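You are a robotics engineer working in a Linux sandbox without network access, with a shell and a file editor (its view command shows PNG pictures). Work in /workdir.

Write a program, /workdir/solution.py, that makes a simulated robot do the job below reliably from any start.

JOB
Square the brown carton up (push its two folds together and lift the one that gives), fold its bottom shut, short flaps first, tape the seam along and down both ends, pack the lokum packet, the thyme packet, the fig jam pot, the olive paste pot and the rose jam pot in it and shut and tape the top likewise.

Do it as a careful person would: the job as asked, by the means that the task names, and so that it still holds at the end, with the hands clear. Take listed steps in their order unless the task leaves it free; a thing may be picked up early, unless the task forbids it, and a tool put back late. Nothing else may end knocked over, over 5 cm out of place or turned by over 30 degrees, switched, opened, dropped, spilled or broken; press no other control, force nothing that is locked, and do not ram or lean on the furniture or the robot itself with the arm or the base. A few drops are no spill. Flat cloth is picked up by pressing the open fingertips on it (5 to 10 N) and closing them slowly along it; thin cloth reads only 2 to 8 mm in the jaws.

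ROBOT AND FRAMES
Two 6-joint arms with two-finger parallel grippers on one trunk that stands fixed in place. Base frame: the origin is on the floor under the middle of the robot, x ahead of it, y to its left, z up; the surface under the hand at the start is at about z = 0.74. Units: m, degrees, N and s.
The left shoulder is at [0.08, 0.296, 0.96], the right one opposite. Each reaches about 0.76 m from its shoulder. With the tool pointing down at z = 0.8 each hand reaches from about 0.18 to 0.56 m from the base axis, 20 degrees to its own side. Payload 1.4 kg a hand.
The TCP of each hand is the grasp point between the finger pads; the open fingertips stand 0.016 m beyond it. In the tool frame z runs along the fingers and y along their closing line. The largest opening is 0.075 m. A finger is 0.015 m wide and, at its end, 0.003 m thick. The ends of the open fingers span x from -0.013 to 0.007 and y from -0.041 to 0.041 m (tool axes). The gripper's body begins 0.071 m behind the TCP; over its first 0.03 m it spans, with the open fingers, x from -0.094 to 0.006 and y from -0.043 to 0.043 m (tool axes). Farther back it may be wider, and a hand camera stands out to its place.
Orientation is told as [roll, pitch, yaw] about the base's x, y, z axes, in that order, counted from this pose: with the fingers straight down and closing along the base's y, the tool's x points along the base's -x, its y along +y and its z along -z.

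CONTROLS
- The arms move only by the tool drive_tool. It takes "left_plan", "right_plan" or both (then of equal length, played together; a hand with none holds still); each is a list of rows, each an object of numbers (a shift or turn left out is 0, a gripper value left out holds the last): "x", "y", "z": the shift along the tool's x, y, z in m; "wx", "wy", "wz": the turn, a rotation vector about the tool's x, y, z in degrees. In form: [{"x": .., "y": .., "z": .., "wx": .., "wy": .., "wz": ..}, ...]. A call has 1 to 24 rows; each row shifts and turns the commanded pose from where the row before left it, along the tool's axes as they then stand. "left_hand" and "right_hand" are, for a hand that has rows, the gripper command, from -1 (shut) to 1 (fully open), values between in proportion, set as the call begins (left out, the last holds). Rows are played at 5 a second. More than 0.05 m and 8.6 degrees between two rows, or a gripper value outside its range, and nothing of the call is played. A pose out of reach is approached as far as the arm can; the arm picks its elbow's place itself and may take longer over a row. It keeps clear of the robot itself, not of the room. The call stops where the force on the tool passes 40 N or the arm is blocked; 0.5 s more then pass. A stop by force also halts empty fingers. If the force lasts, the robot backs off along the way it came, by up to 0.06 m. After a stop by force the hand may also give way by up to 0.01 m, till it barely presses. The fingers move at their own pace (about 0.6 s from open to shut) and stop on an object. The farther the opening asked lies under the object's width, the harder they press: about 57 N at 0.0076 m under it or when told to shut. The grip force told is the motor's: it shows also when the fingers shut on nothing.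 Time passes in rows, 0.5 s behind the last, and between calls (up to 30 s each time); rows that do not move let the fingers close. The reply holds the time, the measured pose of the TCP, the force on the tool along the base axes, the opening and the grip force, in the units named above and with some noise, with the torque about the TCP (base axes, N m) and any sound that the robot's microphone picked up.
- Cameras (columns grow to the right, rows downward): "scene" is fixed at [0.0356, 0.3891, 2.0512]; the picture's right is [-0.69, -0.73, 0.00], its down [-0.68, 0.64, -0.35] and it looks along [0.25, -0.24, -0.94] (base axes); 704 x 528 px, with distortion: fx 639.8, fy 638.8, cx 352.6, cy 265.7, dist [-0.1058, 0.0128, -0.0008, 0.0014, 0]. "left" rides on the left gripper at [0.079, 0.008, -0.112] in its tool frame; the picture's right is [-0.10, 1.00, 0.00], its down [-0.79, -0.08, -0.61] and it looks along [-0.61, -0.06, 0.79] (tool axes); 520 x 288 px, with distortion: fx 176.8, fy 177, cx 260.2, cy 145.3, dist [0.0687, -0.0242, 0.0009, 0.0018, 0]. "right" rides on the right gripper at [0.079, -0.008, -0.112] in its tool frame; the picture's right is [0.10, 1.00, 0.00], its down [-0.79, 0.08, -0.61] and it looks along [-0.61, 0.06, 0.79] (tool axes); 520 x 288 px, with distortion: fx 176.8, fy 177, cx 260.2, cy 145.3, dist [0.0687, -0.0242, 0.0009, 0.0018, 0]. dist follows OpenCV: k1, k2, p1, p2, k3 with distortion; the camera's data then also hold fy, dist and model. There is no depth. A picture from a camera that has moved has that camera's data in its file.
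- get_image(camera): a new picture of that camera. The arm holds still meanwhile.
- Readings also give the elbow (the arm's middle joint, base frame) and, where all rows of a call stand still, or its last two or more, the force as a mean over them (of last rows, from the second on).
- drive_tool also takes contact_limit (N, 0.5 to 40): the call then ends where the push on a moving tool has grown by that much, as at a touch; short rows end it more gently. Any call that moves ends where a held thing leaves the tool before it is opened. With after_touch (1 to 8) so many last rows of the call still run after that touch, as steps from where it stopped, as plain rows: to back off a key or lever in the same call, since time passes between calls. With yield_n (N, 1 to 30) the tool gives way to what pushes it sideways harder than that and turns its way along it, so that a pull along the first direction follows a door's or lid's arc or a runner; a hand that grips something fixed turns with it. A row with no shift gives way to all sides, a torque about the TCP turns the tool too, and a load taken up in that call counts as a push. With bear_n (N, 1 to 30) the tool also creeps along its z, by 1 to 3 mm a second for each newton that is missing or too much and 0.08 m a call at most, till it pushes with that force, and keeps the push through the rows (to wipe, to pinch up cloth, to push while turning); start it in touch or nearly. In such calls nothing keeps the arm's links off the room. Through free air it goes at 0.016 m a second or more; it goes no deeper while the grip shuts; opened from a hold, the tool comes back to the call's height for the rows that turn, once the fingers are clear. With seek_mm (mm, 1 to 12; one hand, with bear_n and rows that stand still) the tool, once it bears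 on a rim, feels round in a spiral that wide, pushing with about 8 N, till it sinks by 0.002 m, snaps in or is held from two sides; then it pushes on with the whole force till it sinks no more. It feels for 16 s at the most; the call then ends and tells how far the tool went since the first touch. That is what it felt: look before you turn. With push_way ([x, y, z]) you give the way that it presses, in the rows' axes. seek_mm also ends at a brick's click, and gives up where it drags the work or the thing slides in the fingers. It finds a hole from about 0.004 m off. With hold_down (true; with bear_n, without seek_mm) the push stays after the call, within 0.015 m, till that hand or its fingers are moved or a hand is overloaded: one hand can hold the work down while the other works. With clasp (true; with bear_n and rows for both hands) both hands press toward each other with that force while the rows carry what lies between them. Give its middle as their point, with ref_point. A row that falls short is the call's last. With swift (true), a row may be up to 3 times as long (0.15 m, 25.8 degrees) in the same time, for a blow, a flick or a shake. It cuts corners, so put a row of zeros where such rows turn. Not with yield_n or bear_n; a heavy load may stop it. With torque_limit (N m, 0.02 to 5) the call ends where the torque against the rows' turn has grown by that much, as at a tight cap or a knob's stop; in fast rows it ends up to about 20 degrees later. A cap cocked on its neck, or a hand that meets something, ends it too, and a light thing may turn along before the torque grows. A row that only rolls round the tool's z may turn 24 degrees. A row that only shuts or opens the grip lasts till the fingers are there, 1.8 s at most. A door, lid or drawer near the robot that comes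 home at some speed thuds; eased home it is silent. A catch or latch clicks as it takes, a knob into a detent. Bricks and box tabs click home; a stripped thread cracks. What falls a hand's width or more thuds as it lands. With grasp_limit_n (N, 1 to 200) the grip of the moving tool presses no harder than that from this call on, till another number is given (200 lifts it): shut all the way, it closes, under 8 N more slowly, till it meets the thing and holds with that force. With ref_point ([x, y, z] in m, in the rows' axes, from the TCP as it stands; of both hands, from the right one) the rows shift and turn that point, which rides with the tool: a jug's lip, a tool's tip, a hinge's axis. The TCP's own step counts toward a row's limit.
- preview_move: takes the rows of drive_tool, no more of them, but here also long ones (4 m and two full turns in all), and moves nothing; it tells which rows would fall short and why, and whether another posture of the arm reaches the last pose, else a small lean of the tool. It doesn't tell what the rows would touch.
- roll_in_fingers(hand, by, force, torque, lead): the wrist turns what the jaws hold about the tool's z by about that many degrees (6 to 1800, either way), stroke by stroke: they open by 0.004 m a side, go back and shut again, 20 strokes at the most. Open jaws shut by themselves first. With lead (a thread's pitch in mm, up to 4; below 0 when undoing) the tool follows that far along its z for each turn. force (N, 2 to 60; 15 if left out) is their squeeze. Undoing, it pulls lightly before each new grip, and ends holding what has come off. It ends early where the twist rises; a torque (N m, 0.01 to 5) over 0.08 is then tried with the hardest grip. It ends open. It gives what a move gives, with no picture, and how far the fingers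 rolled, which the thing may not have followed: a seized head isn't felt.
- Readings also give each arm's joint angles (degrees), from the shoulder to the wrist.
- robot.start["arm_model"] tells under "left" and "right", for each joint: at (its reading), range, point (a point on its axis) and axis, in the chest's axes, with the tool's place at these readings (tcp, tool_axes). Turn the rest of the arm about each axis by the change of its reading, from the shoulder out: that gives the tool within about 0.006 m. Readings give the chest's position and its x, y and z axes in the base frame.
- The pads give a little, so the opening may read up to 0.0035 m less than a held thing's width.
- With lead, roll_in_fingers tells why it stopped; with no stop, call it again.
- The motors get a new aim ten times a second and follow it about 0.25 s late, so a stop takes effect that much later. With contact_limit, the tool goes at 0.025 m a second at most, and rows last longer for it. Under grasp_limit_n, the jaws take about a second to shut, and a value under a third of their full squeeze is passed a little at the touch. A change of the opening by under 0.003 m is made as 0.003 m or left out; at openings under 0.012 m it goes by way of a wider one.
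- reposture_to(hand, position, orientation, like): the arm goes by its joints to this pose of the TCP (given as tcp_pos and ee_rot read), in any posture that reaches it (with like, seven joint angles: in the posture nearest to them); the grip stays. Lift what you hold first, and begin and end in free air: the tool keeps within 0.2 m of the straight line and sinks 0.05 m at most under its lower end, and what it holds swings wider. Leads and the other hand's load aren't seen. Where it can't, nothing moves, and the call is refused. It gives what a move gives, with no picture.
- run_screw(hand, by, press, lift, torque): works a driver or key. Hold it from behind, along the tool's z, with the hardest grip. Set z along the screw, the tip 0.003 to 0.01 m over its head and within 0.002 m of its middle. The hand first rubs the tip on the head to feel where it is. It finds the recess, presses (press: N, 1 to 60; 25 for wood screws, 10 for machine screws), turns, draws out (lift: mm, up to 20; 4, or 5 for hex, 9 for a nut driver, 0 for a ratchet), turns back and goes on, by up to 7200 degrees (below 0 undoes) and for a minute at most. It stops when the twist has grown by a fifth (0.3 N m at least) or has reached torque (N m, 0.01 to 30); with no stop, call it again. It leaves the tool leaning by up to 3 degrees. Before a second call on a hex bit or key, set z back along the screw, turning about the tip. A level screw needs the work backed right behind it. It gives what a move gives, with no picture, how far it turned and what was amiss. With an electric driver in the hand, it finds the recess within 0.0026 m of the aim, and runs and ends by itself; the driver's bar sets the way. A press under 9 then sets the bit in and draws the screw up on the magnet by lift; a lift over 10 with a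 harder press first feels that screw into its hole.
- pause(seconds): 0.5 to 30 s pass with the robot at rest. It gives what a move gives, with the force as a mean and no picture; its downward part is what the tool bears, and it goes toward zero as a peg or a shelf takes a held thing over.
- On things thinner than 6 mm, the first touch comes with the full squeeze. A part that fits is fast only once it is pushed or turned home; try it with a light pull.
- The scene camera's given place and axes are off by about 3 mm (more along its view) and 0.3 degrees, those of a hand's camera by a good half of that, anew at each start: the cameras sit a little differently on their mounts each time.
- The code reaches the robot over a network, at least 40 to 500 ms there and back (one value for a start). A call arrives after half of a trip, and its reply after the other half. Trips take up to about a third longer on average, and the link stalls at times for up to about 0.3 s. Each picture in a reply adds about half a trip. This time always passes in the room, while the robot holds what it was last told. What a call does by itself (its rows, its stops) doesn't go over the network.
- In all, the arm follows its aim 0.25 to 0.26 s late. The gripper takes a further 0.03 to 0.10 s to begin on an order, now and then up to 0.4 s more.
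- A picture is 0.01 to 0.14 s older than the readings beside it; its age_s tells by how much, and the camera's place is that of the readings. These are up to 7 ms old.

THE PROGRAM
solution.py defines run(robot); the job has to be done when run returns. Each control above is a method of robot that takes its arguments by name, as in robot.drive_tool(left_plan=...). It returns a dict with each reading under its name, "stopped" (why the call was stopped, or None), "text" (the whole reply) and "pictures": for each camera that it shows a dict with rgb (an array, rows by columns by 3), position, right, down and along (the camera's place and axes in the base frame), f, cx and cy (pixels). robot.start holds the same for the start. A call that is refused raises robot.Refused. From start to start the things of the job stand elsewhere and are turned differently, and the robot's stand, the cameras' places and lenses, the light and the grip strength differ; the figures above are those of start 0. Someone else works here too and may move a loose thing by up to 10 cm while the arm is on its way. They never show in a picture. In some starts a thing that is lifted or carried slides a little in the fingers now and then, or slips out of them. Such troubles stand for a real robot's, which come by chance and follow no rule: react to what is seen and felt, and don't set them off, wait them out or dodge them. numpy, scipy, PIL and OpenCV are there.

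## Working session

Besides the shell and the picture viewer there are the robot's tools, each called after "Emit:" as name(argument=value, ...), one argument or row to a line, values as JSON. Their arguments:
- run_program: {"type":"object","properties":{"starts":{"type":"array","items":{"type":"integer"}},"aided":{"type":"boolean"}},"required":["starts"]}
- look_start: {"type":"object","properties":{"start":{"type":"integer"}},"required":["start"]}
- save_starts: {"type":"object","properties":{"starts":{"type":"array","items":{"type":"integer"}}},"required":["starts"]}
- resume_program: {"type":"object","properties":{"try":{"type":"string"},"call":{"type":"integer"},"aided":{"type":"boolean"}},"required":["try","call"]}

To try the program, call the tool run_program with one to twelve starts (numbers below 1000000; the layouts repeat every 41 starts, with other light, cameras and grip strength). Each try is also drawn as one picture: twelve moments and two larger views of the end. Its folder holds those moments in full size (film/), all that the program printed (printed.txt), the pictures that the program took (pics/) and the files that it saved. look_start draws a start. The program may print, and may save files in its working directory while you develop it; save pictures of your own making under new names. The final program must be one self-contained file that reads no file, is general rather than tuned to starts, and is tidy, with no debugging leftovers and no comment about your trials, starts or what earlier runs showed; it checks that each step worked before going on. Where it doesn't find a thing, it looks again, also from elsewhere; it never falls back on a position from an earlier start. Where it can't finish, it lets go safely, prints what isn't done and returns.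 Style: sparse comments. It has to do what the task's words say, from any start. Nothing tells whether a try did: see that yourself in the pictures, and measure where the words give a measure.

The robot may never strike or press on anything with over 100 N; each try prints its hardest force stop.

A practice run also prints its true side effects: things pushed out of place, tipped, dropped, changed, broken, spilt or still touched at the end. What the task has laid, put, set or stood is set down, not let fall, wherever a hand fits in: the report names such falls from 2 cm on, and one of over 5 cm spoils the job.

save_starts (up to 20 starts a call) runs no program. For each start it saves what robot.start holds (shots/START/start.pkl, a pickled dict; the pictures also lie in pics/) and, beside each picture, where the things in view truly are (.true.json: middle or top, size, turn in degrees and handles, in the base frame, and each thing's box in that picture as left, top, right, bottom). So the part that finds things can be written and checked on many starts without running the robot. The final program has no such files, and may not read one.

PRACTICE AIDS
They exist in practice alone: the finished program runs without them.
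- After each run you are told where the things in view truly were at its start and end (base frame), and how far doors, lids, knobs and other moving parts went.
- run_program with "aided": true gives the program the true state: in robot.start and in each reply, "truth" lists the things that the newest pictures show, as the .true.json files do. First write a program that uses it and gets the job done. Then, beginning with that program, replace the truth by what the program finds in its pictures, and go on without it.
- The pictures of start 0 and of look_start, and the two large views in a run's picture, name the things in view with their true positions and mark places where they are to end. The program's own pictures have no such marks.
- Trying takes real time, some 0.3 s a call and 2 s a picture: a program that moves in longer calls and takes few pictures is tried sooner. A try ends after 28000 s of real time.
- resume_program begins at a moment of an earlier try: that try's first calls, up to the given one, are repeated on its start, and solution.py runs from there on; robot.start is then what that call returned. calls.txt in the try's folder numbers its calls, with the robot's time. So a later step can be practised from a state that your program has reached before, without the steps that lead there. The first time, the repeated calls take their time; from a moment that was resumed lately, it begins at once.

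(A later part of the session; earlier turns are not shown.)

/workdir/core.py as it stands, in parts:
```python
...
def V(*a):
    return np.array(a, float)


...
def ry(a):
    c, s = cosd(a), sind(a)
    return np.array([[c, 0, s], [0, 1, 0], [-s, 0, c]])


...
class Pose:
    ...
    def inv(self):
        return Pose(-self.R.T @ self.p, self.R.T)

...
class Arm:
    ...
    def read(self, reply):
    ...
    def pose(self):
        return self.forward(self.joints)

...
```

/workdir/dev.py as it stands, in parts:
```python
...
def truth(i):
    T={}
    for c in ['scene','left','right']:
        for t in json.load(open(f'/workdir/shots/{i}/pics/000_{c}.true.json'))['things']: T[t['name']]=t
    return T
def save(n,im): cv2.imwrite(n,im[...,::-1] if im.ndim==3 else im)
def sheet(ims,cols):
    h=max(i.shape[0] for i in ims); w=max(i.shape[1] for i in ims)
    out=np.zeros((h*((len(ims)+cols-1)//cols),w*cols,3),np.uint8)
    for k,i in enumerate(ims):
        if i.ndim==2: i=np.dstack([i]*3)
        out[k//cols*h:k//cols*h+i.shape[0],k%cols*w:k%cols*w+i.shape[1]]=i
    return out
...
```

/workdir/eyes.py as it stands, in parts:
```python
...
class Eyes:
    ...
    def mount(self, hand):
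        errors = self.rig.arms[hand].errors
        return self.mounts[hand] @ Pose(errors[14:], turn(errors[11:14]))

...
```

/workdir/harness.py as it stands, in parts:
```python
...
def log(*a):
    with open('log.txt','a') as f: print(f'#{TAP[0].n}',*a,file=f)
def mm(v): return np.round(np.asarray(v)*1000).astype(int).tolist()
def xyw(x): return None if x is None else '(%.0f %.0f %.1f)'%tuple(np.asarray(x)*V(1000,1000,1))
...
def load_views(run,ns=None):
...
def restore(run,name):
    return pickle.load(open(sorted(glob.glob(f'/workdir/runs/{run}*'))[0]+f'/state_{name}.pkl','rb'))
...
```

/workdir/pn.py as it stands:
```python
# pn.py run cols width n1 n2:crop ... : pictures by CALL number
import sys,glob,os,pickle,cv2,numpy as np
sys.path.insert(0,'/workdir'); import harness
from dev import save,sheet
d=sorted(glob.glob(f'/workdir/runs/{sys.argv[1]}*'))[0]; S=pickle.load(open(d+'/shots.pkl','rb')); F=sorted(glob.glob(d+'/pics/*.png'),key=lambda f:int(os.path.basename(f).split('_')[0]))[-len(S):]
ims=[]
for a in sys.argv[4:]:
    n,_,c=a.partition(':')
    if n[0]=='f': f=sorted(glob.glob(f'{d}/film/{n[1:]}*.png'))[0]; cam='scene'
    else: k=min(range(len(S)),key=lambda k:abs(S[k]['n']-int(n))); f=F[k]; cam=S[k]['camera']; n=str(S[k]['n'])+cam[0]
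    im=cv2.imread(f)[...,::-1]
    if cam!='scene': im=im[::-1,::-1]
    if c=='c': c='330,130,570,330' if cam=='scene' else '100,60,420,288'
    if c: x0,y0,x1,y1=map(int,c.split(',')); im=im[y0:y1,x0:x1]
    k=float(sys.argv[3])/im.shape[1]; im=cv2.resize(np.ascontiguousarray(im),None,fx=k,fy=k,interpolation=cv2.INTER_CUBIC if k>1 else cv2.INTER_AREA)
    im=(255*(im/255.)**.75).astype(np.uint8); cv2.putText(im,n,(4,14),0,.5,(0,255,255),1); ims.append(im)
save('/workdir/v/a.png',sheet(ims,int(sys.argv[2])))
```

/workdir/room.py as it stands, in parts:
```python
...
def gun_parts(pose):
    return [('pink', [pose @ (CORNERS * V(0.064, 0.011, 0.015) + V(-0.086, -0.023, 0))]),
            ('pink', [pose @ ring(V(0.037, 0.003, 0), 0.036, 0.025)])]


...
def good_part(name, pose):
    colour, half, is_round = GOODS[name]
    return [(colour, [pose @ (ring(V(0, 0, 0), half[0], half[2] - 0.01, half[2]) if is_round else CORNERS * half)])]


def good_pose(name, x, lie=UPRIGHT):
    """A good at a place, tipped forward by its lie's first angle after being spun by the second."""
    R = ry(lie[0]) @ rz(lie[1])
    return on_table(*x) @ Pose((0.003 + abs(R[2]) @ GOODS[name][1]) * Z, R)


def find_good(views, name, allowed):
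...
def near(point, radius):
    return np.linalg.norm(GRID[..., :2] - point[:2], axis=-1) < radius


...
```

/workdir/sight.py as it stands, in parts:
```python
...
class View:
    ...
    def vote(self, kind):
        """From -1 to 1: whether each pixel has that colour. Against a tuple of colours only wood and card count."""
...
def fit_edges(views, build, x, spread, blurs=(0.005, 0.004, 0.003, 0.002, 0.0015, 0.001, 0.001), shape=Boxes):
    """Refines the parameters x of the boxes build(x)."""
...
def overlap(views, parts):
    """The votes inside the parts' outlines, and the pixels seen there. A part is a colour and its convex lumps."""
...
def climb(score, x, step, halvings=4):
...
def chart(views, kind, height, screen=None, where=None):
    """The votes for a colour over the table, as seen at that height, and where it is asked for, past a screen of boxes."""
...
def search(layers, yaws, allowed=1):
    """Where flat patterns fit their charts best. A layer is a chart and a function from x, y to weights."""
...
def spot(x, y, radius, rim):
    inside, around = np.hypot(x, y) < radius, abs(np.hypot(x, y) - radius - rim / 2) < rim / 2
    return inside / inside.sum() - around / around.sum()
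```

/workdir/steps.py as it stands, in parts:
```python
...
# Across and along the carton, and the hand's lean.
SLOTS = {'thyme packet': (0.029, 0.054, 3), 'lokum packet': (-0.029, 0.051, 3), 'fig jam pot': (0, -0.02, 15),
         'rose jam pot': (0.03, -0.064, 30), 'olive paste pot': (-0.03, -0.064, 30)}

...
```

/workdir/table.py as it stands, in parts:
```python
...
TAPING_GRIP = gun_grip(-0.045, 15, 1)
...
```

```bash
cd /workdir && awk '{n=substr($1,2)+0} n>=955 && n<=993' runs/080_start53/log.txt | grep -v '  w ' | sed 's/right hand out of reach, approached as far as the arm can://; s/left hand out of reach, approached as far as the arm can:/L/' | cut -c1-190 | head -50; echo; awk '{n=substr($1,2)+0} n>=335 && n<=367' runs/080_start61/log.txt | grep -v '  w ' | cut -c1-190 | head -60
```

```text
#962 see hold_flaps s(412 -74 46.4) 93 44,88,53,90 err [3, 0] [0. 1.]  
#965 see hold_flaps s(412 -74 46.4) 93 86,90,89,90 err [4, 0] [-1.  1.]  
#971 note gun wall 7.0 -41.9 roller [-22, -42, 42] off [56, 4, 19] s(412 -74 46.4) 93 88,90,90,90
#972 roll [-42, 54] [-19, 25, 55] [0, -1] [5. 0.] 0
#973 roll [-42, 72] [-15, 32, 66] [0, 3] [5. 0.] 0
#974 roll [-42, 84] [-6, 30, 83] [0, 4] [5. 0.] 0
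#975 roll [-42, 89] [-6, 30, 87] [0, 5] [5. 0.] 0
#978 roll [53, 118] [-6, 67, 114] [-9, 2] [1. 0.] 0
#979 roll [58, 114] [-6, 67, 108] [-14, 2] [ 2.  -5.5] 0
#980   TXT  row 5 (row 5: the arm would meet the other arm; short by 0.006 m and 1.0 degrees) | the left forearm leant on something, up to 11 N (39, 29, 1)
#980 roll [72, 114] [-9, 42, 101] [3, 2] [ 2.  -6.8] 0
#981   TXT  row 1 (row 1: the arm would meet the other arm; short by 0.014 m and 2.0 degrees) | the left forearm leant on something, up to 10 N (7, 29, 1)
#981 roll [90, 116] [-9, 42, 101] [18, 2] [ 2.  -6.8] 0
#983 note gun top roller [-9, 42, 101] off [59, 0, 21] s(412 -74 46.4) 93 89,90,90,90
#984   TXT L row 1 (row 1: the arm would meet the other arm; short by 0.019 m and 4.0 degrees) | the left forearm leant on something, up to 10 N (7, 29, 1)
#985   TXT L row 1 (row 1: the arm would meet the other arm; short by 0.033 m and 7.0 degrees) | the left forearm leant on something, up to 11 N (7, 29, 1)
#986   TXT  row 1 (row 1: the arm would meet the other arm; short by 0.012 m and 8.0 degrees) | the left forearm leant on something, up to 8 N (5, 29, 1)
#986 roll [-20, 93] [-21, 46, 93] [-13, 2] [ 1.3 -7.1] 0
#987   TXT  row 1 (row 1: the arm would meet the other arm; short by 0.018 m and 8.0 degrees) | the left forearm leant on something, up to 8 N (5, 29, 1)
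#987 roll [-55, 93] [-21, 46, 94] [-21, 2] [ 1.  -7.4] 0
#988   TXT  row 1 (row 1: the arm would meet the other arm; short by 0.02 m and 8.0 degrees) | the left forearm leant on something, up to 8 N (5, 29, 1)
#988 roll [-55, 94] [-21, 46, 93] [-21, 2] [ 1.  -7.5] 0
#989   TXT  row 1 (row 1: the arm would meet the other arm; short by 0.02 m and 7.0 degrees) | the left forearm leant on something, up to 8 N (4, 29, 1)
#989 roll [-55, 93] [-22, 43, 93] [-21, 2] [ 0.9 -7.6] 0
#990   TXT  row 1 (row 1: the arm would meet the other arm; short by 0.023 m and 8.0 degrees) | the left forearm leant on something, up to 8 N (3, 29, 1)
#990 roll [-20, 93] [-22, 43, 92] [-21, 2] [ 1.  -7.8] 0
#993 RETRY the arm has no way there tape:452/run_tape:394/unrolls:361/follow:93/follow:123/move:340 s(412 -74 46.4) 93 90,90,53,90 [('red tape gun', [458, -49, 992], 40.0, 118)]

#335   TXT heard: rip
#335 roll [-116, 142] [0, -116, 138] [0, 5] [5. 0.] 1
#336 roll [-116, 154] [0, -116, 150] [0, 7] [5. 0.] 0
#337   TXT heard: rip
#337 roll [-116, 159] [0, -115, 158] [0, 7] [5. 0.] 1
#340 roll [-92, 187] [3, -83, 189] [-6, -1] [1. 0.] 0
#341   TXT heard: rip
#341 roll [-87, 183] [2, -78, 187] [-11, -1] [ 2.  -5.5] 1
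#342 roll [-73, 184] [0, -70, 188] [-13, -1] [ 2. -7.] 0
#343   TXT heard: rip
#343 roll [-55, 186] [2, -62, 187] [-9, -1] [ 2.  -7.5] 1
#345 note gun top roller [2, -62, 187] off [-4, 8, -4] o(419 -90 55.7) 87 90,90,90,90
#348   TXT heard: rip
#348 roll [-20, 187] [0, -26, 186] [-6, -1] [ 1.5 -8. ] 1
#349   TXT heard: rip
#349 roll [20, 186] [2, 20, 185] [-5, -1] [ 1.5 -8. ] 1
#350   TXT heard: rip
#350 roll [55, 185] [2, 53, 184] [-4, -1] [ 1.5 -7.5] 1
#351   TXT heard: rip
#351 roll [80, 184] [2, 79, 184] [-4, -1] [ 1.5 -6.5] 1
#353   STOP stopped in row 6 (left hand): the arm was blocked (hand on something outside); the commanded pose is now the measured one
#356 note gun end roller [-1, 74, 186] off [-5, 4, -6] o(420 -89 55.4) 87 90,90,90,90
#357 roll [86, 186] [-2, 78, 186] [1, -1] [ 1.5 -4.8] 0
#358 roll [94, 186] [-2, 90, 186] [3, -1] [ 1.5 -4.8] 0
#359 roll [102, 186] [-1, 99, 186] [5, -1] [ 1.5 -4.8] 0
#360 roll [110, 186] [1, 117, 171] [1, -1] [ 1.5 -4.8] 0
#361 roll [122, 162] [0, 116, 163] [4, -2] [ 1.1 -2.3] 0
#362 roll [122, 156] [-1, 117, 158] [7, -3] [ 0.  -2.5] 0
#363   TXT heard: rip
#363 roll [117, 156] [3, 114, 165] [7, -9] [-2.5  0. ] 1
#364   TXT heard: rip
#364 roll [117, 154] [-32, 75, 184] [7, -15] [-5.5 -0.6] 1
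#367 RETRY the roller does not find the near wall tape:452/run_tape:414 o(428 -94 57.3) 87 90,90,90,90 [('red tape gun', [247, 11, 1008], -42.0, 85)]
```

```bash
cd /workdir && awk '{n=substr($1,2)+0} n>=947 && n<=971' runs/080_start53/log.txt | cut -c1-150; for d in runs/080* runs/077*; do echo $d $(grep -E 'gun wall' $d/log.txt | sed 's/.*off //; s/ [os](.*//' ) $(grep -E 'gun down' $d/log.txt | sed 's/.*off //; s/ [os](.*//' ); done; python pn.py 080_start53 3 520 971 983 993
```

```text
#947 == 9 t=1710 cpu=112 real=2817 rss=505
#951 loc tape  (530 -543 32.0) err (1 5 -0.1)  
#958   w r 0.0213 52.9 [510, -573, 872] 19
#959   w r 0.0213 53.1 [510, -573, 872] 0
#960   w r 0.0213 53.7 [510, -573, 872] 0
#962 see hold_flaps s(412 -74 46.4) 93 44,88,53,90 err [3, 0] [0. 1.]  
#963   w r 0.0213 53.2 [510, -573, 873] 0
#965 see hold_flaps s(412 -74 46.4) 93 86,90,89,90 err [4, 0] [-1.  1.]  
#966   w r 0.0148 52.8 [576, -376, 960] 15
#967   w r 0.0148 52.7 [556, -203, 1054] 14
#968   w r 0.0148 53.0 [562, -210, 966] 7
#969   w r 0.0148 52.7 [515, -170, 945] 6
#971 note gun wall 7.0 -41.9 roller [-22, -42, 42] off [56, 4, 19] s(412 -74 46.4) 93 88,90,90,90
runs/080_start51 [1, 5, 2] [3, 4, 0] [0, 3, -3] [4, 2, -3]
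runs/080_start53 [-5, 7, 1] [56, 4, 19] [-5, 6, -3]
runs/080_start54 [-6, 7, 1] [-3, 7, 1] [-8, 4, -4] [-6, 6, -3]
runs/080_start57 [-4, 1, -1] [1, 2, -3] [-1, 3, -4] [4, 2, -4]
runs/080_start59 [0, -1, 1] [-2, 1, -2] [3, 0, -3] [2, -3, -3]
runs/080_start60 [-2, 10, -3] [-4, 9, 1] [-4, 5, -9] [1, 14, -3]
runs/080_start61 [-3, 9, -4]
runs/080_start63 [1, 6, -2] [6, 4, 2] [-1, -1, -9] [4, 3, -7]
runs/077_start11 [-8, 5, 1] [-6, 4, 0] [-5, 4, -2] [-3, 4, -2]
runs/077_start12
runs/077_start15 [0, 7, 2] [1, 8, 1] [2, 5, -2] [0, 7, -3]
runs/077_start21 [3, 4, 1] [-1, 4, -1] [1, 5, -4] [-3, 3, -5]
runs/077_start3 [-2, 0, -8] [1, -7, -6]
runs/077_start5 [-2, 3, 0] [0, 4, 2] [-2, 5, -2] [-1, 5, -3]
runs/077_start8 [7, 4, 2] [1, 4, 1] [3, 4, 1] [6, 5, -4] [2, 4, -2] [2, 0, -7]
runs/077_start9 [-4, 12, 0] [-5, 11, 1] [-4, 10, -4] [-5, 9, -4]
```

View /workdir/v/a.png

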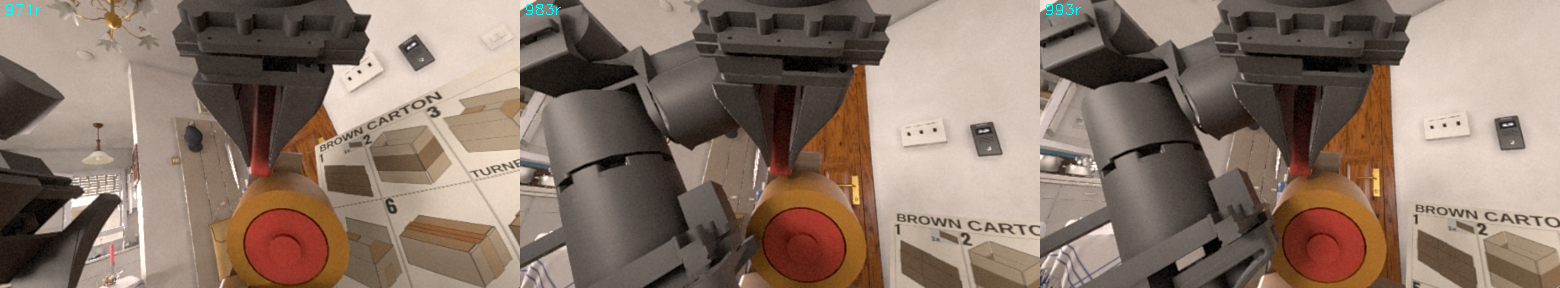

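```bash
cd /workdir && python - <<'E'
import glob,re
for d in sorted(glob.glob('runs/077*')+glob.glob('runs/080*')):
    L=open(d+'/log.txt').read().split('\n'); on=False
    for l in L:
        if 'gun end' in l: on=True; R=[]; continue
        if on and ('gun down' in l or 'RETRY' in l):
            lev=R[0][1]; R=[r for r in R if r[1]<lev-5]
            print(d[5:].replace('_start','.'),lev,' '.join(f"{r[1]-lev}>{r[3]},{r[4]-lev}({r[6]})" for r in R)); on=False
        m=re.match(r'#\d+ roll (.*)',l)
        if on and m: R.append([int(float(x)) for x in re.findall(r'-?[\d.]+',m[1])])
E
```

```text
077.11 184 -24>124,-43(11) -30>115,-33(13) -32>113,-30(11) -42>114,-46(14) -54>114,-53(13) -66>113,-65(13)
077.11 114 -24>124,-41(10) -30>114,-36(14) -32>114,-32(14) -42>112,-44(15) -54>113,-53(14) -66>113,-66(14)
077.15 183 -24>125,-43(12) -30>114,-30(12) -32>113,-29(10) -42>113,-48(13) -54>113,-55(14) -66>112,-65(13)
077.15 113 -24>118,-39(10) -30>113,-36(14) -32>112,-33(15) -42>112,-42(15) -54>112,-52(14) -66>112,-63(12)
077.21 183 -24>125,-39(8) -30>114,-29(8) -32>112,-28(6) -42>112,-46(8) -54>112,-53(8) -66>112,-62(6)
077.21 115 -24>129,-42(9) -30>115,-33(11) -32>114,-33(11) -42>114,-44(13) -54>113,-53(12) -66>113,-64(11)
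077.3 186 -24>126,-47(10) -30>123,-35(13) -32>112,-27(9) -42>111,-45(11) -54>111,-54(11) -66>111,-66(11)
077.5 183 -24>128,-42(12) -30>113,-32(13) -32>106,-29(12) -42>105,-48(15) -54>105,-55(15) -66>104,-66(15)
077.5 114 -24>127,-38(9) -30>113,-32(10) -32>112,-31(10) -42>111,-47(13) -54>111,-56(14) -66>111,-65(13)
077.8 183 -24>131,-39(8) -30>113,-32(10) -32>112,-31(9) -42>112,-44(11) -54>111,-53(11) -66>112,-64(9)
077.8 184 -24>129,-40(11) -30>116,-32(13) -32>114,-31(12) -42>114,-47(14) -54>113,-53(13) -66>113,-66(13)
077.8 117 -24>128,-39(8) -30>118,-33(10) -32>117,-33(11) -42>117,-46(14) -54>117,-54(14) -66>117,-63(12)
077.9 185 -24>125,-43(12) -30>114,-32(13) -32>113,-30(12) -42>113,-47(14) -54>113,-55(14) -66>113,-66(14)
077.9 115 -24>128,-40(11) -30>115,-33(13) -32>115,-31(12) -42>114,-46(15) -54>114,-54(15) -66>113,-66(15)
080.51 183 -24>126,-41(9) -30>115,-33(11) -32>109,-31(10) -42>107,-47(13) -54>108,-55(14) -66>107,-64(13)
080.51 115 -24>127,-39(6) -30>113,-33(7) -32>113,-33(7) -42>113,-46(10) -54>113,-55(10) -66>113,-63(8)
080.53 182 -24>127,-43(11) -30>116,-32(12) -32>116,-31(12) -42>114,-44(13) -54>114,-53(12) -66>115,-65(12)
080.54 183 -24>125,-39(8) -30>118,-29(7) -32>117,-28(5) -42>105,-43(6) -54>105,-54(6) -66>105,-66(6)
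080.54 114 -24>124,-39(10) -30>117,-34(12) -32>115,-33(13) -42>115,-46(15) -54>115,-56(15) -66>115,-65(14)
080.57 184 -24>126,-46(13) -30>114,-33(15) -32>108,-29(13) -42>99,-45(15) -54>99,-54(15) -66>99,-66(15)
080.57 118 -24>137,-33(0) -30>115,-28(-1) -32>115,-28(-3) -42>114,-50(1) -54>114,-55(2) -66>114,-66(2)
080.59 183 -24>128,-40(10) -30>115,-31(11) -32>115,-31(11) -42>114,-46(13) -54>114,-54(13) -66>114,-67(14)
080.59 115 -24>128,-40(9) -30>118,-36(13) -32>116,-34(15) -42>117,-45(15) -54>116,-57(15) -66>117,-69(15)
080.60 187 -24>123,-43(10) -30>117,-31(11) -32>115,-28(9) -42>116,-44(10) -54>116,-54(10) -66>116,-64(9)
080.60 113 -24>126,-39(9) -30>108,-31(9) -32>108,-26(6) -42>106,-49(10) -54>106,-55(11) -66>107,-66(11)
080.61 186 -24>116,-23(-2) -30>117,-28(-3) -30>114,-21(-9) -32>75,-2(-15)
080.63 188 -24>126,-46(13) -30>119,-34(15) -32>118,-32(15) -42>118,-42(15) -54>118,-53(15) -66>118,-63(13)
080.63 117 -24>128,-34(4) -30>116,-29(3) -32>115,-30(2) -42>114,-49(7) -54>114,-56(8) -66>114,-65(8)
```

```bash
cd /workdir && for s in 51 53 54 57 59 60 63; do echo "--- $s $(grep front runs/080_start$s/log.txt | head -1 | cut -c1-30)"; grep -E 'DROP| lie | carry |RETRY|GAVE|STOP|BAD' runs/080_start$s/log.txt | grep -v 'opt carry\|on purpose\|no way there' | sed 's/ packet//; s/ jam pot//; s/ paste pot//; s/  */ /g; s/true //' | cut -c1-135 | head -${N:-17}; done
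```

```text
--- 51 #59 front 262 rear 687 flat (4
#328 STOP stopped in row 12 (right hand): the held thing left the tool; the commanded pose is now the measured one
#331 RETRY what the hand held has slipped out tape:448/take_gun:332/lift:102/move:62/move:50/move:354 o(431 -85 51.7) 87 45,90,53,89 [(
#576 DROP lokum [452, 73, 832]
#600 lie lokum spot [-20, 37] (0, 0) (-2 6 -19.8) [0.9 0.68] [426, 65, 755] tilt 0 yaw -20.0 
#627 lie lokum spot [20, -15] (0, 0) (-2 6 160.3) [0.78 0.69] [426, 65, 755] tilt 0 yaw -20.0 
#674 DROP fig [402, 150, 846]
#699 lie fig j spot [-1, 30] (0, 0) (-1 1 0.0) [0.46 0.66] [415, 112, 761] tilt 0 yaw -1.0 
--- 53 #58 front 318 rear 689 flat (4
#588 DROP rose [599, 177, 912]
#612 lie rose spot [12, -1] (0, 0) (3 1 0.0) [0.62 0.6 ] [638, 147, 770] tilt 13 yaw -38.0 
#648 DROP olive [500, 168, 876]
#672 lie olive spot [10, -3] (180, 0) (3 3 0.0) [0.48 0.76] [532, 5, 761] tilt 180 yaw 32.0 
#699 lie olive spot [10, -3] (180, 0) (3 4 0.0) [0.45 0.73] [532, 5, 761] tilt 180 yaw 32.0 
#701 carry olive (0, 80, 0, 39, 0) [ 0.393 0.093 30. ] 84
#724 lie olive spot [13, 10] (90, 0) (6 3 29.7) [0.37 0.66] [393, 92, 763] tilt 90 yaw -61.0 
#726 carry olive (0, 0, 0, 0, 0) [ 0.393 0.093 240. ] 0
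#750 lie olive spot [-2, -4] (90, 0) (3 3 236.8) [0.5 0.77] [384, 94, 763] tilt 90 yaw 150.0 
#752 carry olive (0, 0, 180, 39, 0) [ 0.393 0.093 240. ] 84
#773 lie olive spot [5, 0] (0, 0) (6 -0 -0.0) [0.59 0.62] [389, 98, 761] tilt 0 yaw 108.0 
#775 carry olive (0, 0, 0, -15, 0) [ 0.556 0.271 -45.25 ] 0
#798 lie olive spot [11, 5] (0, 0) (4 1 -0.0) [0.87 0.84] [555, 269, 765] tilt 0 yaw 62.0 
--- 54 #60 front 222 rear 602 flat (4
#518 DROP lokum [452, 103, 858]
#542 lie lokum spot [17, 11] (90, 0) (5 0 123.0) [0.88 0.57] [425, 107, 780] tilt 90 yaw -61.0 
#569 lie lokum spot [21, 11] (90, 0) (5 -2 123.6) [0.89 0.61] [425, 107, 780] tilt 90 yaw -61.0 
#571 carry lokum (0, 0, 180, 45, 0) [ 0.37 0.071 30. ] 84
#590 lie lokum spot [-15, -20] (0, 0) (6 2 30.2) [0.9 0.66] [369, 78, 755] tilt 0 yaw -149.0 
#593 carry lokum (0, 0, 180, 0, 0) [ 0.447 0.22 146.64 ] 0
#612 lie lokum spot [-20, 4] (0, 0) (5 -3 -33.3) [0.9 0.73] [442, 222, 759] tilt 0 yaw -33.0 
#675 DROP rose [521, 119, 911]
#699 lie rose spot [13, -6] (90, 0) (4 2 96.7) [0.37 0.7 ] [529, 8, 763] tilt 90 yaw 12.0 
#727 lie rose spot [13, -2] (90, 0) (6 -0 99.0) [0.44 0.75] [529, 8, 763] tilt 90 yaw 12.0 
#729 carry rose (0, 0, 180, 45, 0) [ 0.34 0.071 30. ] 84
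#753 lie rose spot [5, -7] (0, 0) (5 -2 0.0) [0.47 0.65] [337, 77, 761] tilt 0 yaw -134.0 
#755 carry rose (0, 40, 0, -30, 0) [ 0.599 0.214 42.64 ] 0
#779 lie rose spot [15, -3] (0, 0) (4 -2 -0.0) [0.53 0.78] [603, 221, 765] tilt 0 yaw -132.0 
#1088 STOP stopped in row 2 (left hand): the held thing left the tool; the commanded pose is now the measured one
#1103 STOP stopped in row 2 (left hand): the held thing left the tool; the commanded pose is now the measured one
--- 57 #60 front 214 rear 678 flat (4
#542 DROP lokum [481, 144, 887]
#566 lie lokum spot [9, -28] (0, 0) (-7 -5 138.8) [0.92 0.64] [501, 118, 761] tilt 17 yaw -43.0 
#575 STOP stopped in row 4 (left hand): the held thing left the tool; the commanded pose is now the measured one
#578 RETRY what the hand held has slipped out pack_good:643/take_good:67/take_good:159/lift:102/move:62/move:50/move:354 s(370 -42 42.1
#602 lie lokum spot [9, -23] (0, 0) (-6 -0 136.9) [0.91 0.65] [497, 113, 755] tilt 0 yaw -42.0 
#660 DROP rose [605, 189, 874]
#684 lie rose spot [153, 7] (90, 0) (163 77 272.4) [-0. 0.11] [429, 83, 763] tilt 90 yaw -135.0 
#691 lie rose spot [221, 91] (90, 0) (179 93 134.9) [0. 0.17] [429, 83, 763] tilt 90 yaw -135.0 
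#698 lie rose spot [17, 3] (90, 0) (-4 -0 130.3) [0.49 0.65] [429, 83, 763] tilt 90 yaw -135.0 
#725 lie rose spot [1, -13] (90, 0) (-4 0 143.2) [0.55 0.67] [429, 83, 763] tilt 90 yaw -135.0 
#727 carry rose (0, 0, 180, 39, 0) [ 0.37 0.071 30. ] 84
#747 lie rose spot [-1, -6] (0, 0) (-8 -5 0.0) [0.61 0.52] [379, 80, 761] tilt 0 yaw 81.0 
#750 carry rose (0, 20, 180, -30, 0) [ 0.619 0.194 57.433] 0
#772 lie rose spot [9, -4] (0, 0) (-6 -3 0.0) [0.68 0.81] [621, 202, 765] tilt 0 yaw 119.0 
--- 59 #60 front 166 rear 544 flat (3
#568 DROP fig [444, 266, 894]
#593 lie fig j spot [164, 127] (90, 0) (-20 129 115.3) [-0.13 0.45] [174, 47, 763] tilt 87 yaw -150.0 
#600 lie fig j spot [264, 311] (90, 0) (270 295 329.9) [0. 0.24] [174, 47, 763] tilt 87 yaw -150.0 
#607 lie fig j spot [208, 235] (90, 0) (252 234 317.0) [-0. 0.14] [174, 47, 763] tilt 87 yaw -150.0 
#614 lie fig j spot [540, 179] (90, 0) (557 250 183.7) [0.68 0.46] [174, 47, 763] tilt 87 yaw -150.0 
#621 lie fig j spot [120, -1] (0, 0) (115 -3 -0.0) [0.6 0.29] [174, 47, 763] tilt 87 yaw -150.0 
#624 RETRY the fig is not to be seen pack_good:633/retrieve:603/look_for:288 s(366 -49 41.0) 93 -1,-40,1,-40 []
#643 lie fig j spot [168, 123] (90, 0) (-23 125 118.9) [-0.08 0.55] [174, 47, 763] tilt 87 yaw -150.0 
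#650 lie fig j spot [264, 311] (90, 0) (271 294 330.7) [0. 0.26] [174, 47, 763] tilt 87 yaw -150.0 
#657 lie fig j spot [204, 243] (90, 0) (244 241 137.4) [-0.01 0.16] [174, 47, 763] tilt 87 yaw -150.0 
#664 lie fig j spot [540, 179] (90, 0) (558 249 182.3) [0.68 0.4 ] [174, 47, 763] tilt 87 yaw -150.0 
#671 lie fig j spot [120, -1] (0, 0) (118 -14 0.0) [0.57 0.5 ] [174, 47, 763] tilt 87 yaw -150.0 
#698 lie fig j spot [124, -133] (90, 0) (132 -200 105.7) [0.11 0.35] [174, 47, 763] tilt 87 yaw -150.0 
#705 lie fig j spot [12, -5] (90, 0) (-2 6 -58.9) [0.19 0.61] [174, 47, 763] tilt 87 yaw -150.0 
#708 RETRY the fallen fig is not to be set upright pack_good:633/retrieve:623 s(375 -212 42.5) 93 -1,-40,1,-40 []
#727 lie fig j spot [12, -5] (90, 0) (-1 5 -54.9) [0.15 0.67] [174, 47, 763] tilt 87 yaw -150.0 
#730 RETRY the fallen fig is not to be set upright pack_good:633/retrieve:623 s(375 -212 42.5) 93 -1,-40,1,-40 []
--- 60 #62 front 270 rear 690 flat (5
#599 DROP rose [534, 125, 880]
#623 lie rose spot [13, -1] (180, 0) (0 0 0.0) [0.6 0.85] [753, 255, 761] tilt 180 yaw 156.0 
#651 lie rose spot [25, -1] (180, 0) (1 2 -0.0) [0.53 0.75] [753, 255, 761] tilt 180 yaw 156.0 
#654 RETRY the fallen rose is not to be set upright pack_good:633/retrieve:623 s(367 -209 42.6) 93 -1,-37,1,-39 []
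#674 lie rose spot [25, -1] (180, 0) (1 2 -0.0) [0.51 0.65] [753, 255, 761] tilt 180 yaw 156.0 
#677 RETRY the fallen rose is not to be set upright pack_good:633/retrieve:623 s(367 -209 42.6) 93 -1,-37,1,-39 []
#697 lie rose spot [25, -1] (180, 0) (2 2 -0.0) [0.52 0.73] [753, 255, 761] tilt 180 yaw 156.0 
#700 RETRY the fallen rose is not to be set upright pack_good:633/retrieve:623 s(367 -209 42.6) 93 -1,-37,1,-39 []
#720 lie rose spot [25, -1] (180, 0) (2 2 -0.0) [0.52 0.7 ] [753, 255, 761] tilt 180 yaw 156.0 
#723 RETRY the fallen rose is not to be set upright pack_good:633/retrieve:623 s(367 -209 42.6) 93 -1,-37,1,-39 []
#723 GAVE UP rose the fallen rose jam pot is not to be set upright
#764 DROP olive [452, 86, 855]
#789 lie olive spot [3, 16] (90, 0) (2 7 118.1) [0.41 0.57] [443, 90, 763] tilt 90 yaw 28.0 
#818 lie olive spot [3, 16] (90, 0) (2 5 116.1) [0.31 0.67] [443, 90, 763] tilt 90 yaw 28.0 
#820 carry olive (0, 0, 180, 45, 0) [ 0.34 0.071 30. ] 84
#843 lie olive spot [7, -1] (0, 0) (7 1 -0.0) [0.55 0.55] [339, 71, 761] tilt 0 yaw -113.0 
#845 carry olive (0, 0, 0, 0, 0) [ 0.543 0.248 88.035] 0
--- 63 #62 front 266 rear 636 flat (5
#496 DROP thyme [555, 296, 899]
#521 lie thyme spot [-11, -16] (0, 0) (3 3 55.4) [0.84 0.87] [553, 270, 761] tilt 0 yaw -125.0 
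#576 loc fig j (654 400 -105.0) err (18 95 0.0) BAD 
#579 RETRY the left hand cannot get there pack_good:643/approach:80/approach:101 s(366 -51 40.9) 93 -1,-39,1,-40 []
#598 lie fig j spot [12, -6] (0, 0) (3 2 0.0) [0.2 0.8] [654, 400, 765] tilt 0 yaw -105.0 
#635 DROP rose [581, 192, 907]
#659 lie rose spot [-4, -1] (90, 0) (-1 2 164.8) [0.42 0.78] [578, 299, 767] tilt 90 yaw 73.0 
#686 lie rose spot [-4, -1] (90, 0) (-2 3 162.9) [0.42 0.73] [578, 299, 767] tilt 90 yaw 73.0 
#688 carry rose (2, 0, 180, 45, 0) [ 0.34 0.071 30. ] 84
#696 STOP stopped in row 1 (left hand): the held thing left the tool; the commanded pose is now the measured one
#699 RETRY what the hand held has slipped out pack_good:633/retrieve:621/carry:151/put_down:107/travel:92/move:62/move:50/move:354 s(36
#719 lie rose spot [34, -274] (90, 0) (61 -285 101.9) [0.39 0.37] [568, 344, 767] tilt 90 yaw -163.0 
#726 lie rose spot [-2, 10] (90, 0) (-1 17 275.0) [0.53 0.51] [568, 344, 767] tilt 90 yaw -163.0 
#728 carry rose (0, 0, 180, 33, 0) [ 0.37 0.071 30. ] 84
#751 lie rose spot [8, 14] (0, 0) (2 3 -0.0) [0.72 0.75] [362, 52, 761] tilt 0 yaw -57.0 
#754 carry rose (0, 0, 0, 0, 15) [ 0.616 0.248 86.008] 0
#760 STOP stopped in row 4 (left hand): the held thing left the tool; the commanded pose is now the measured one
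```

```bash
cd /workdir && cat t/d1.py; sed -n 1,100p plan.py; python pn.py 080_start63 3 520 575 576 598
```

```text
import sys; sys.path.insert(0,'/workdir')
import dry; from dry import *
import table
Rig.move=dry._move
def fast(g,left=None,right=None,**k):
    for h,w in (('left',left),('right',right)):
        if w is not None:
            w=w[-1] if isinstance(w,list) else w; a=g.arms[h]; a.aim=w if isinstance(w,Aim) else Aim(w)
            a.q=a.command(a.aim,a.wanted,a.drag)[1]; a.wanted=a.q.copy()
            if h in k.get('grip',{}):
                a.width=k['grip'][h]
                if a.width==0 and 'grasp_limit_n' in k: a.width=next((WIDTH[k] for k in who().split('/')[::-1] if k in WIDTH),0)
    return True
Rig.move=fast
Dry.look_for=lambda s,n:None; Dry.views=lambda s,*a:[]
table.fit_fallen=lambda v,n,l,x:(x,0,0)
def note(s,*w):
    if w[0]=='carry':
        s.acts.append(f'tip{w[2][3]}' if w[4] else 'carry'); l=s.lies[w[1]]
        if w[4]: s.nl=(l[0]-90,0)
Dry.note=note
_pd=Dry.put_down
def pd(s,h):
    n=s.taken[h][0]; _pd(s,h)
    if s.nl: s.lies[n]=s.nl; s.nl=None
Dry.put_down=pd
run=sys.argv[1]; rng=np.random.default_rng(int(sys.argv[2])); res=[]
for k in range(int(sys.argv[3])):
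    f=Fake(34); job=begin(f,Dry); f.job=job; old=restore(run,'6')[0]
    for a in 'front rear things carton places homes ground'.split(): setattr(job,a,getattr(old,a))
    job.eyes.scene=old.eyes.scene; job.plan_spots(); job.carton=job.carton.but(job.pack_spot,near=-39,far=-39); job.acts=[]; job.nl=None
    names=list(SLOTS); i=rng.integers(5); name=names[i]
    for n in names[:i]: del job.places[n]
    job.homes[name]=home=job.places[name]
    while True:
        x=home+(job.pack_spot-home)*rng.uniform(0,.8)+V(*rng.normal(0,.04,2),0); x[2]=rng.uniform(-180,180)
        if job.space(skip=('table','tray',name)).clearance(np.array([[*x[:2],TABLE+.02,.03]]))[0]>0 and x[0]>job.front+.03 and not (abs(job.carton.frame.inv()@V(*x[:2],TABLE))<(.08,.11,1)).all(): break
    lie=[(0,0),(90,0),(90,0),(180,0) if 'pot' in name else (90,90)][rng.integers(4)]
    job.places[name],job.lies[name],job.lost[name]=x,lie,.15; t0=time.time()
    job.park('left'); job.park('right')
    try: job.retrieve(name); r='ok'
    except Trouble as e: r='FAIL '+str(e)[-30:]+' now '+xyw(job.places.get(name))+str(job.lies[name])
    print(run[-7:],name[:3],xyw(x),lie,*job.acts,r,round(time.time()-t0),flush=True)
from carton import *

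# ---------------------------------------------------------------- keeping clear

TRUNK = [(Pose((0.04, 0, 0.875)), V(0.112, 0.42, 0.011)), (Pose((-0.04, 0, 1.2)), V(0.04, 0.04, 0.35))]
TOP = (Pose((0.7, 0, TABLE - 0.5)), V(0.56, 1, 0.5))
FINGER = np.array([[-0.003, 0.002, 0.009, 0.008], [-0.008, 0.004, -0.008, 0.014], [-0.014, 0.007, -0.028, 0.02],
                   [-0.008, 0.014, -0.058, 0.018], [-0.04, 0.013, -0.052, 0.02], [-0.072, 0.013, -0.064, 0.02]])
PALM = np.array([[-0.015, 0.025, -0.085, 0.022], [-0.015, -0.025, -0.085, 0.022], [-0.072, 0.025, -0.085, 0.022],
                 [-0.072, -0.025, -0.085, 0.022], [-0.044, 0, -0.115, 0.036], [-0.044, 0, -0.1664, 0.04],
                 [0.085, 0, -0.118, 0.022], [0.035, 0, -0.115, 0.018]])
LINKS = np.array([[1 - t, t, 0, 0] for t in (0.33, 0.67, 1)] + [[0, 1 - t, t, 0] for t in (0.2, 0.4, 0.6, 0.8, 1)]
                 + [[0, 0, 0.5, 0.5]])
FINGERTIPS = [0, 1, 6, 7]


def hand_balls(width):
    finger = FINGER + V(0, width / 2, 0, 0)
    return np.vstack([finger, finger * V(1, -1, 1, 1), PALM])


def placed(pose, balls):
    return np.column_stack([pose @ balls[:, :3], balls[:, 3]])


def arm_balls(arm, q, balls):
    pose, points, spins = chain(arm.hand, q)
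    links = np.column_stack([LINKS @ points[1:5], np.full(len(LINKS), 0.043)])
    motor = np.append(points[4] + 0.055 * SIDE[arm.hand] * spins[4], 0.036)
    return placed(arm.base, np.vstack([placed(pose, balls), links, motor]))


def box_balls(pose, half, size=0.035):
    counts = np.ceil(half / size).astype(int)
    grid = np.meshgrid(*[((np.arange(n) + 0.5) / n * 2 - 1) * h for n, h in zip(counts, half)])
    centres = pose @ np.column_stack([part.ravel() for part in grid])
    return np.column_stack([centres, np.full(len(centres), 0.85 * np.linalg.norm(half / counts))])


class Space:
    def __init__(self, boxes, balls=None):
        self.p = np.array([pose.p for pose, _ in boxes])
        self.R = np.array([pose.R for pose, _ in boxes])
        self.half = np.array([half for _, half in boxes])
        self.balls = balls

    def clearance(self, balls):
        """For each ball, its distance to the nearest thing."""
        over = np.abs(np.einsum('nbi,bij->nbj', balls[:, None, :3] - self.p, self.R)) - self.half
        gap = (np.linalg.norm(np.maximum(over, 0), axis=2) + np.minimum(over.max(2), 0)).min(1)
        if self.balls is not None:
            apart = np.linalg.norm(balls[:, None, :3] - self.balls[:, :3], axis=2) - self.balls[:, 3]
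            gap = np.minimum(gap, apart.min(1))
        return gap - balls[:, 3]


def find_way(arm, start, goal, space, balls, margin=0.02):
    """Joint angles to pass through between two postures."""
    def gaps(q):
        body = arm_balls(arm, q, balls)
        shoulder = np.linalg.norm(body[:len(balls), :3] - arm.foot, axis=1) - balls[:, 3] - 0.06
        return np.append(space.clearance(body), shoulder.min())

    def span(a, b):
        return np.linalg.norm((a - b) * weight)

    def clear(q):
        need = margin
        for end, gap in zip((start, goal), ends):
            need = np.minimum(need, gap - 0.003 + 0.001 * span(q, end))
        return (gaps(q) >= need).all()

    def free(a, b):
        steps = np.linspace(a, b, int(span(a, b) / 2.5) + 2)
        return all(clear(q) for q in np.vstack([steps[2::4], steps[::4], steps[1::2]]))

    weight, ends = V(1, 1, 0.8, 0.5, 0.5, 0.3), [gaps(start), gaps(goal)]
    if free(start, goal):
        return [goal]
    rng = np.random.default_rng(0)
    low, high = LOW + 6 + V(0, 0, 34, 0, 0, 0), HIGH - 6
    trees = [[[start]], [[goal]]]
    for attempt in range(1500):
        mine, other = trees[attempt % 2], trees[1 - attempt % 2]
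        aim = np.clip(start + rng.random() * (goal - start) + rng.normal(0, 10 + attempt / 30, 6) / weight, low, high)
        base = min(mine, key=lambda way: span(way[-1], aim))
        q = base[-1] + (aim - base[-1]) * min(1, 25 / span(base[-1], aim))
        if not clear(q) or not free(base[-1], q):
            continue
        mine.append(base + [q])
        meet = min(other, key=lambda way: span(way[-1], q))
        if free(q, meet[-1]):
            way = mine[-1] + meet[::-1]
            way = way[::-1] if attempt % 2 else way
            short = []
            while len(way) > 1:
                way = way[next(k for k in range(len(way) - 1, 0, -1) if k == 1 or free(way[0], way[k])):]
                short.append(way[0])
            return short
    raise Trouble(f'the {arm.hand} arm finds no free way')
```

View /workdir/v/a.png

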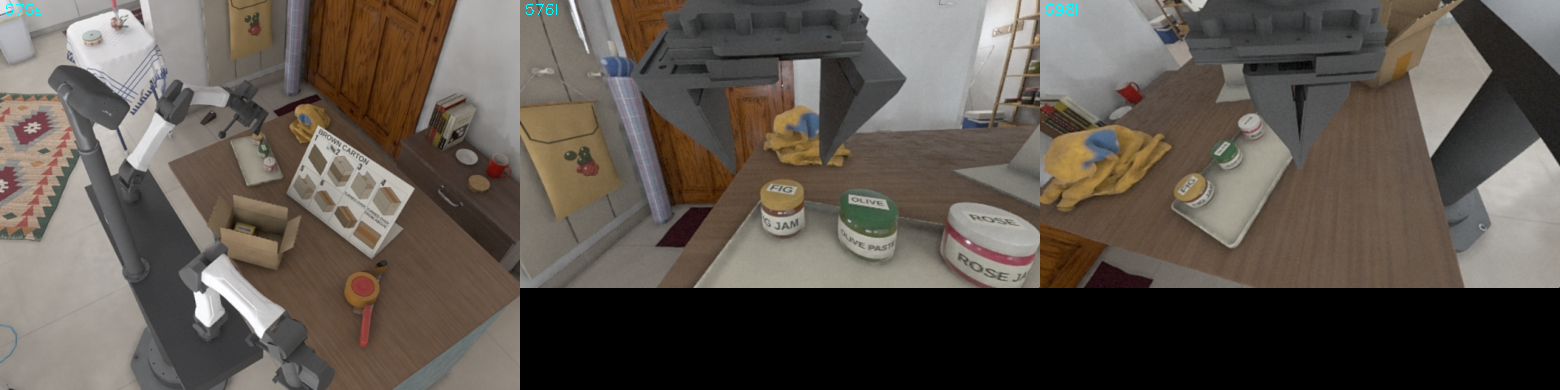

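```bash
cd /workdir && cat > t/f4.py <<'E'
import sys; sys.path.insert(0,'/workdir')
from harness import *
from dev import save,sheet
views=load_views('080_start63',[575,576]); name='fig jam pot'; mid=V(.654,.4,0); allowed=near(mid,.14)
colour,half,_=GOODS[name]; votes=chart(views,colour,.045)
x,score=search([(votes,lambda u,v:spot(u,v,half[0],.012))],[0],allowed); print(xyw(x),score, xyw(find_good(views,name,allowed)))
x2,score=search([(votes,lambda u,v:spot(u,v,half[0],.012))],[0],near(mid,.03)); print(xyw(x2),score)
for p in (x,x2,mid,V(.672,.495,0)): print(xyw(p),[overlap([v],good_part(name,good_pose(name,p))) for v in views])
ims=[np.uint8(127+127*v.vote(colour))[...,None].repeat(3,2) for v in views]; ims[1]=ims[1][::-1,::-1]
i,j=int((.654-.05)/CELL),int((.4+.95)/CELL)
ims.append(cv2.resize(np.uint8(127+127*votes[i-40:i+40,j-40:j+40])[::-1,::-1,None].repeat(3,2),None,fx=4,fy=4,interpolation=0))
ims[0]=cv2.resize(ims[0][80:280,220:460],None,fx=1.6,fy=1.6)
save('/workdir/v/a.png',sheet([np.ascontiguousarray(i) for i in ims],3))
E
python t/f4.py
```

```text
(658 486 0.0) 0.5144247 (672 495 0.0)
(646 398 0.0) 0.39044613
(658 486 0.0) [(0.0, 0.0), (472.025877058506, 1204.0)]
(646 398 0.0) [(7.649995446205139, 84.0), (-95.85214012861252, 1491.0)]
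(654 400 0.0) [(2.6638978123664856, 103.0), (268.117891728878, 1320.0)]
(672 495 0.0) [(0.0, 0.0), (976.9236035943031, 1004.0)]
```

View /workdir/v/a.png

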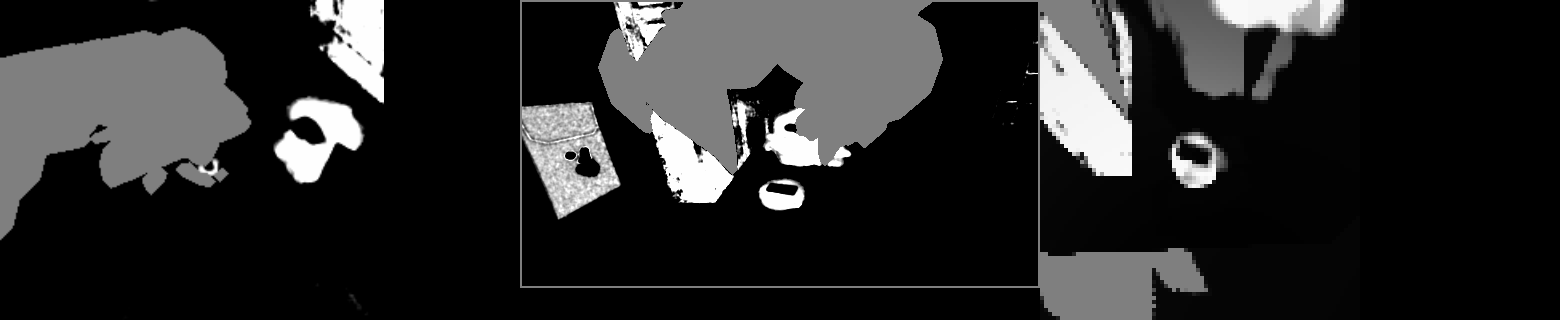

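```bash
cd /workdir && cp steps.py old/steps_080.py && cp core.py old/core_080.py && cp table.py old/table_080.py && cp work.py old/work_080.py && cat > t/g1.py <<'E'
import sys; sys.path.insert(0,'/workdir')
from harness import *
from dev import save,sheet
PINCH=V(-0.045,-0.023,-0.008)
ims=[]
for d in sorted(glob.glob('runs/080*')):
    job=restore(d[5:],'4')[0]
    ns=[int(l.split()[0][1:]) for l in open(d+'/log.txt') if 'gun wall' in l]
    for v in load_views(d[5:],ns):
        tool=v.pose@job.eyes.mount('right').inv(); pose=tool@TAPING_GRIP.inv()
        def slid(x): return pose@Pose(PINCH+V(x[0],0,x[1]),ry(x[2]))@Pose(-PINCH)
        t0=time.time()
        fits=[climb(lambda x:overlap([v],gun_parts(slid(x)))[0],V(0,0,a),(0.003,0.003,3),2) for a in (0,20,40,-20)]
        x,w=max(fits,key=lambda f:f[1]); seen=overlap([v],gun_parts(slid(x)))[1]
        x2=fit_edges([v],lambda x:[(slid(x)@Pose((0.037,0.003,0)),V(0.053,0.053,0.024))],x,V(.006,.006,6),(0.003,0.002,0.0015,0.001),Drum)
        t=v.truth.get('red tape gun'); c=pose.inv()@V(*t['centre'])
        print(d[14:],v.n,xyw(x),round(w/seen,2),'edges',xyw(x2),'centre',mm((pose.inv()@slid(x)).p),mm((pose.inv()@slid(x2)).p),'true',mm(c),t['tilt'],f'{time.time()-t0:.1f}')
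E
python t/g1.py
```

```text
51 370 (-2 4 0.0) 0.94 edges (-1 5 0.9) centre [-2, 0, 4] [-1, 0, 4] true [-1, -5, -1] 90 0.1
51 906 (0 2 0.0) 0.93 edges (1 3 1.0) centre [0, 0, 1] [1, 0, 2] true [0, -4, -3] 90 0.1
53 368 (0 3 0.0) 0.83 edges (1 5 0.6) centre [0, 0, 3] [1, 0, 4] true [1, -7, 5] 90 0.1
53 971 (-18 -5 41.5) 0.73 edges (-12 -12 44.5) centre [-24, 0, -37] [-19, 0, -46] true [-21, -8, -55] 115 0.1
54 344 (0 6 0.8) 0.95 edges (0 7 1.5) centre [0, 0, 5] [0, 0, 6] true [0, -7, 6] 91 0.1
54 973 (0 5 0.8) 0.96 edges (0 5 1.1) centre [0, 0, 4] [0, 0, 4] true [1, -7, 3] 90 0.1
57 375 (0 10 0.0) 0.92 edges (-0 10 1.9) centre [0, 0, 11] [0, 0, 9] true [1, 0, 4] 90 0.1
57 974 (0 9 1.5) 0.93 edges (0 9 3.0) centre [0, 0, 8] [1, 0, 7] true [3, -1, -1] 91 0.1
59 350 (-3 2 1.5) 0.97 edges (-3 3 1.9) centre [-3, 0, 1] [-2, 0, 2] true [-1, 1, 0] 90 0.1
59 1104 (1 2 0.0) 0.95 edges (1 3 0.8) centre [1, 0, 2] [1, 0, 3] true [2, 0, 2] 90 0.1
60 376 (2 2 3.0) 0.95 edges (3 1 2.8) centre [3, 0, -1] [3, 0, -1] true [4, -9, 2] 93 0.1
60 1044 (0 1 0.0) 0.96 edges (0 1 0.1) centre [0, 0, 1] [0, 0, 1] true [0, -9, 4] 90 0.1
61 333 (1 4 0.0) 0.94 edges (2 5 0.1) centre [1, 0, 4] [2, 0, 5] true [5, -8, 3] 90 0.1
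63 337 (2 -2 0.8) 0.95 edges (3 -1 -0.8) centre [2, 0, -3] [3, 0, -1] true [2, -5, -1] 89 0.1
63 1016 (-3 -1 3.0) 0.96 edges (-3 -2 3.1) centre [-3, 0, -3] [-2, 0, -4] true [-2, -4, -6] 90 0.1
```

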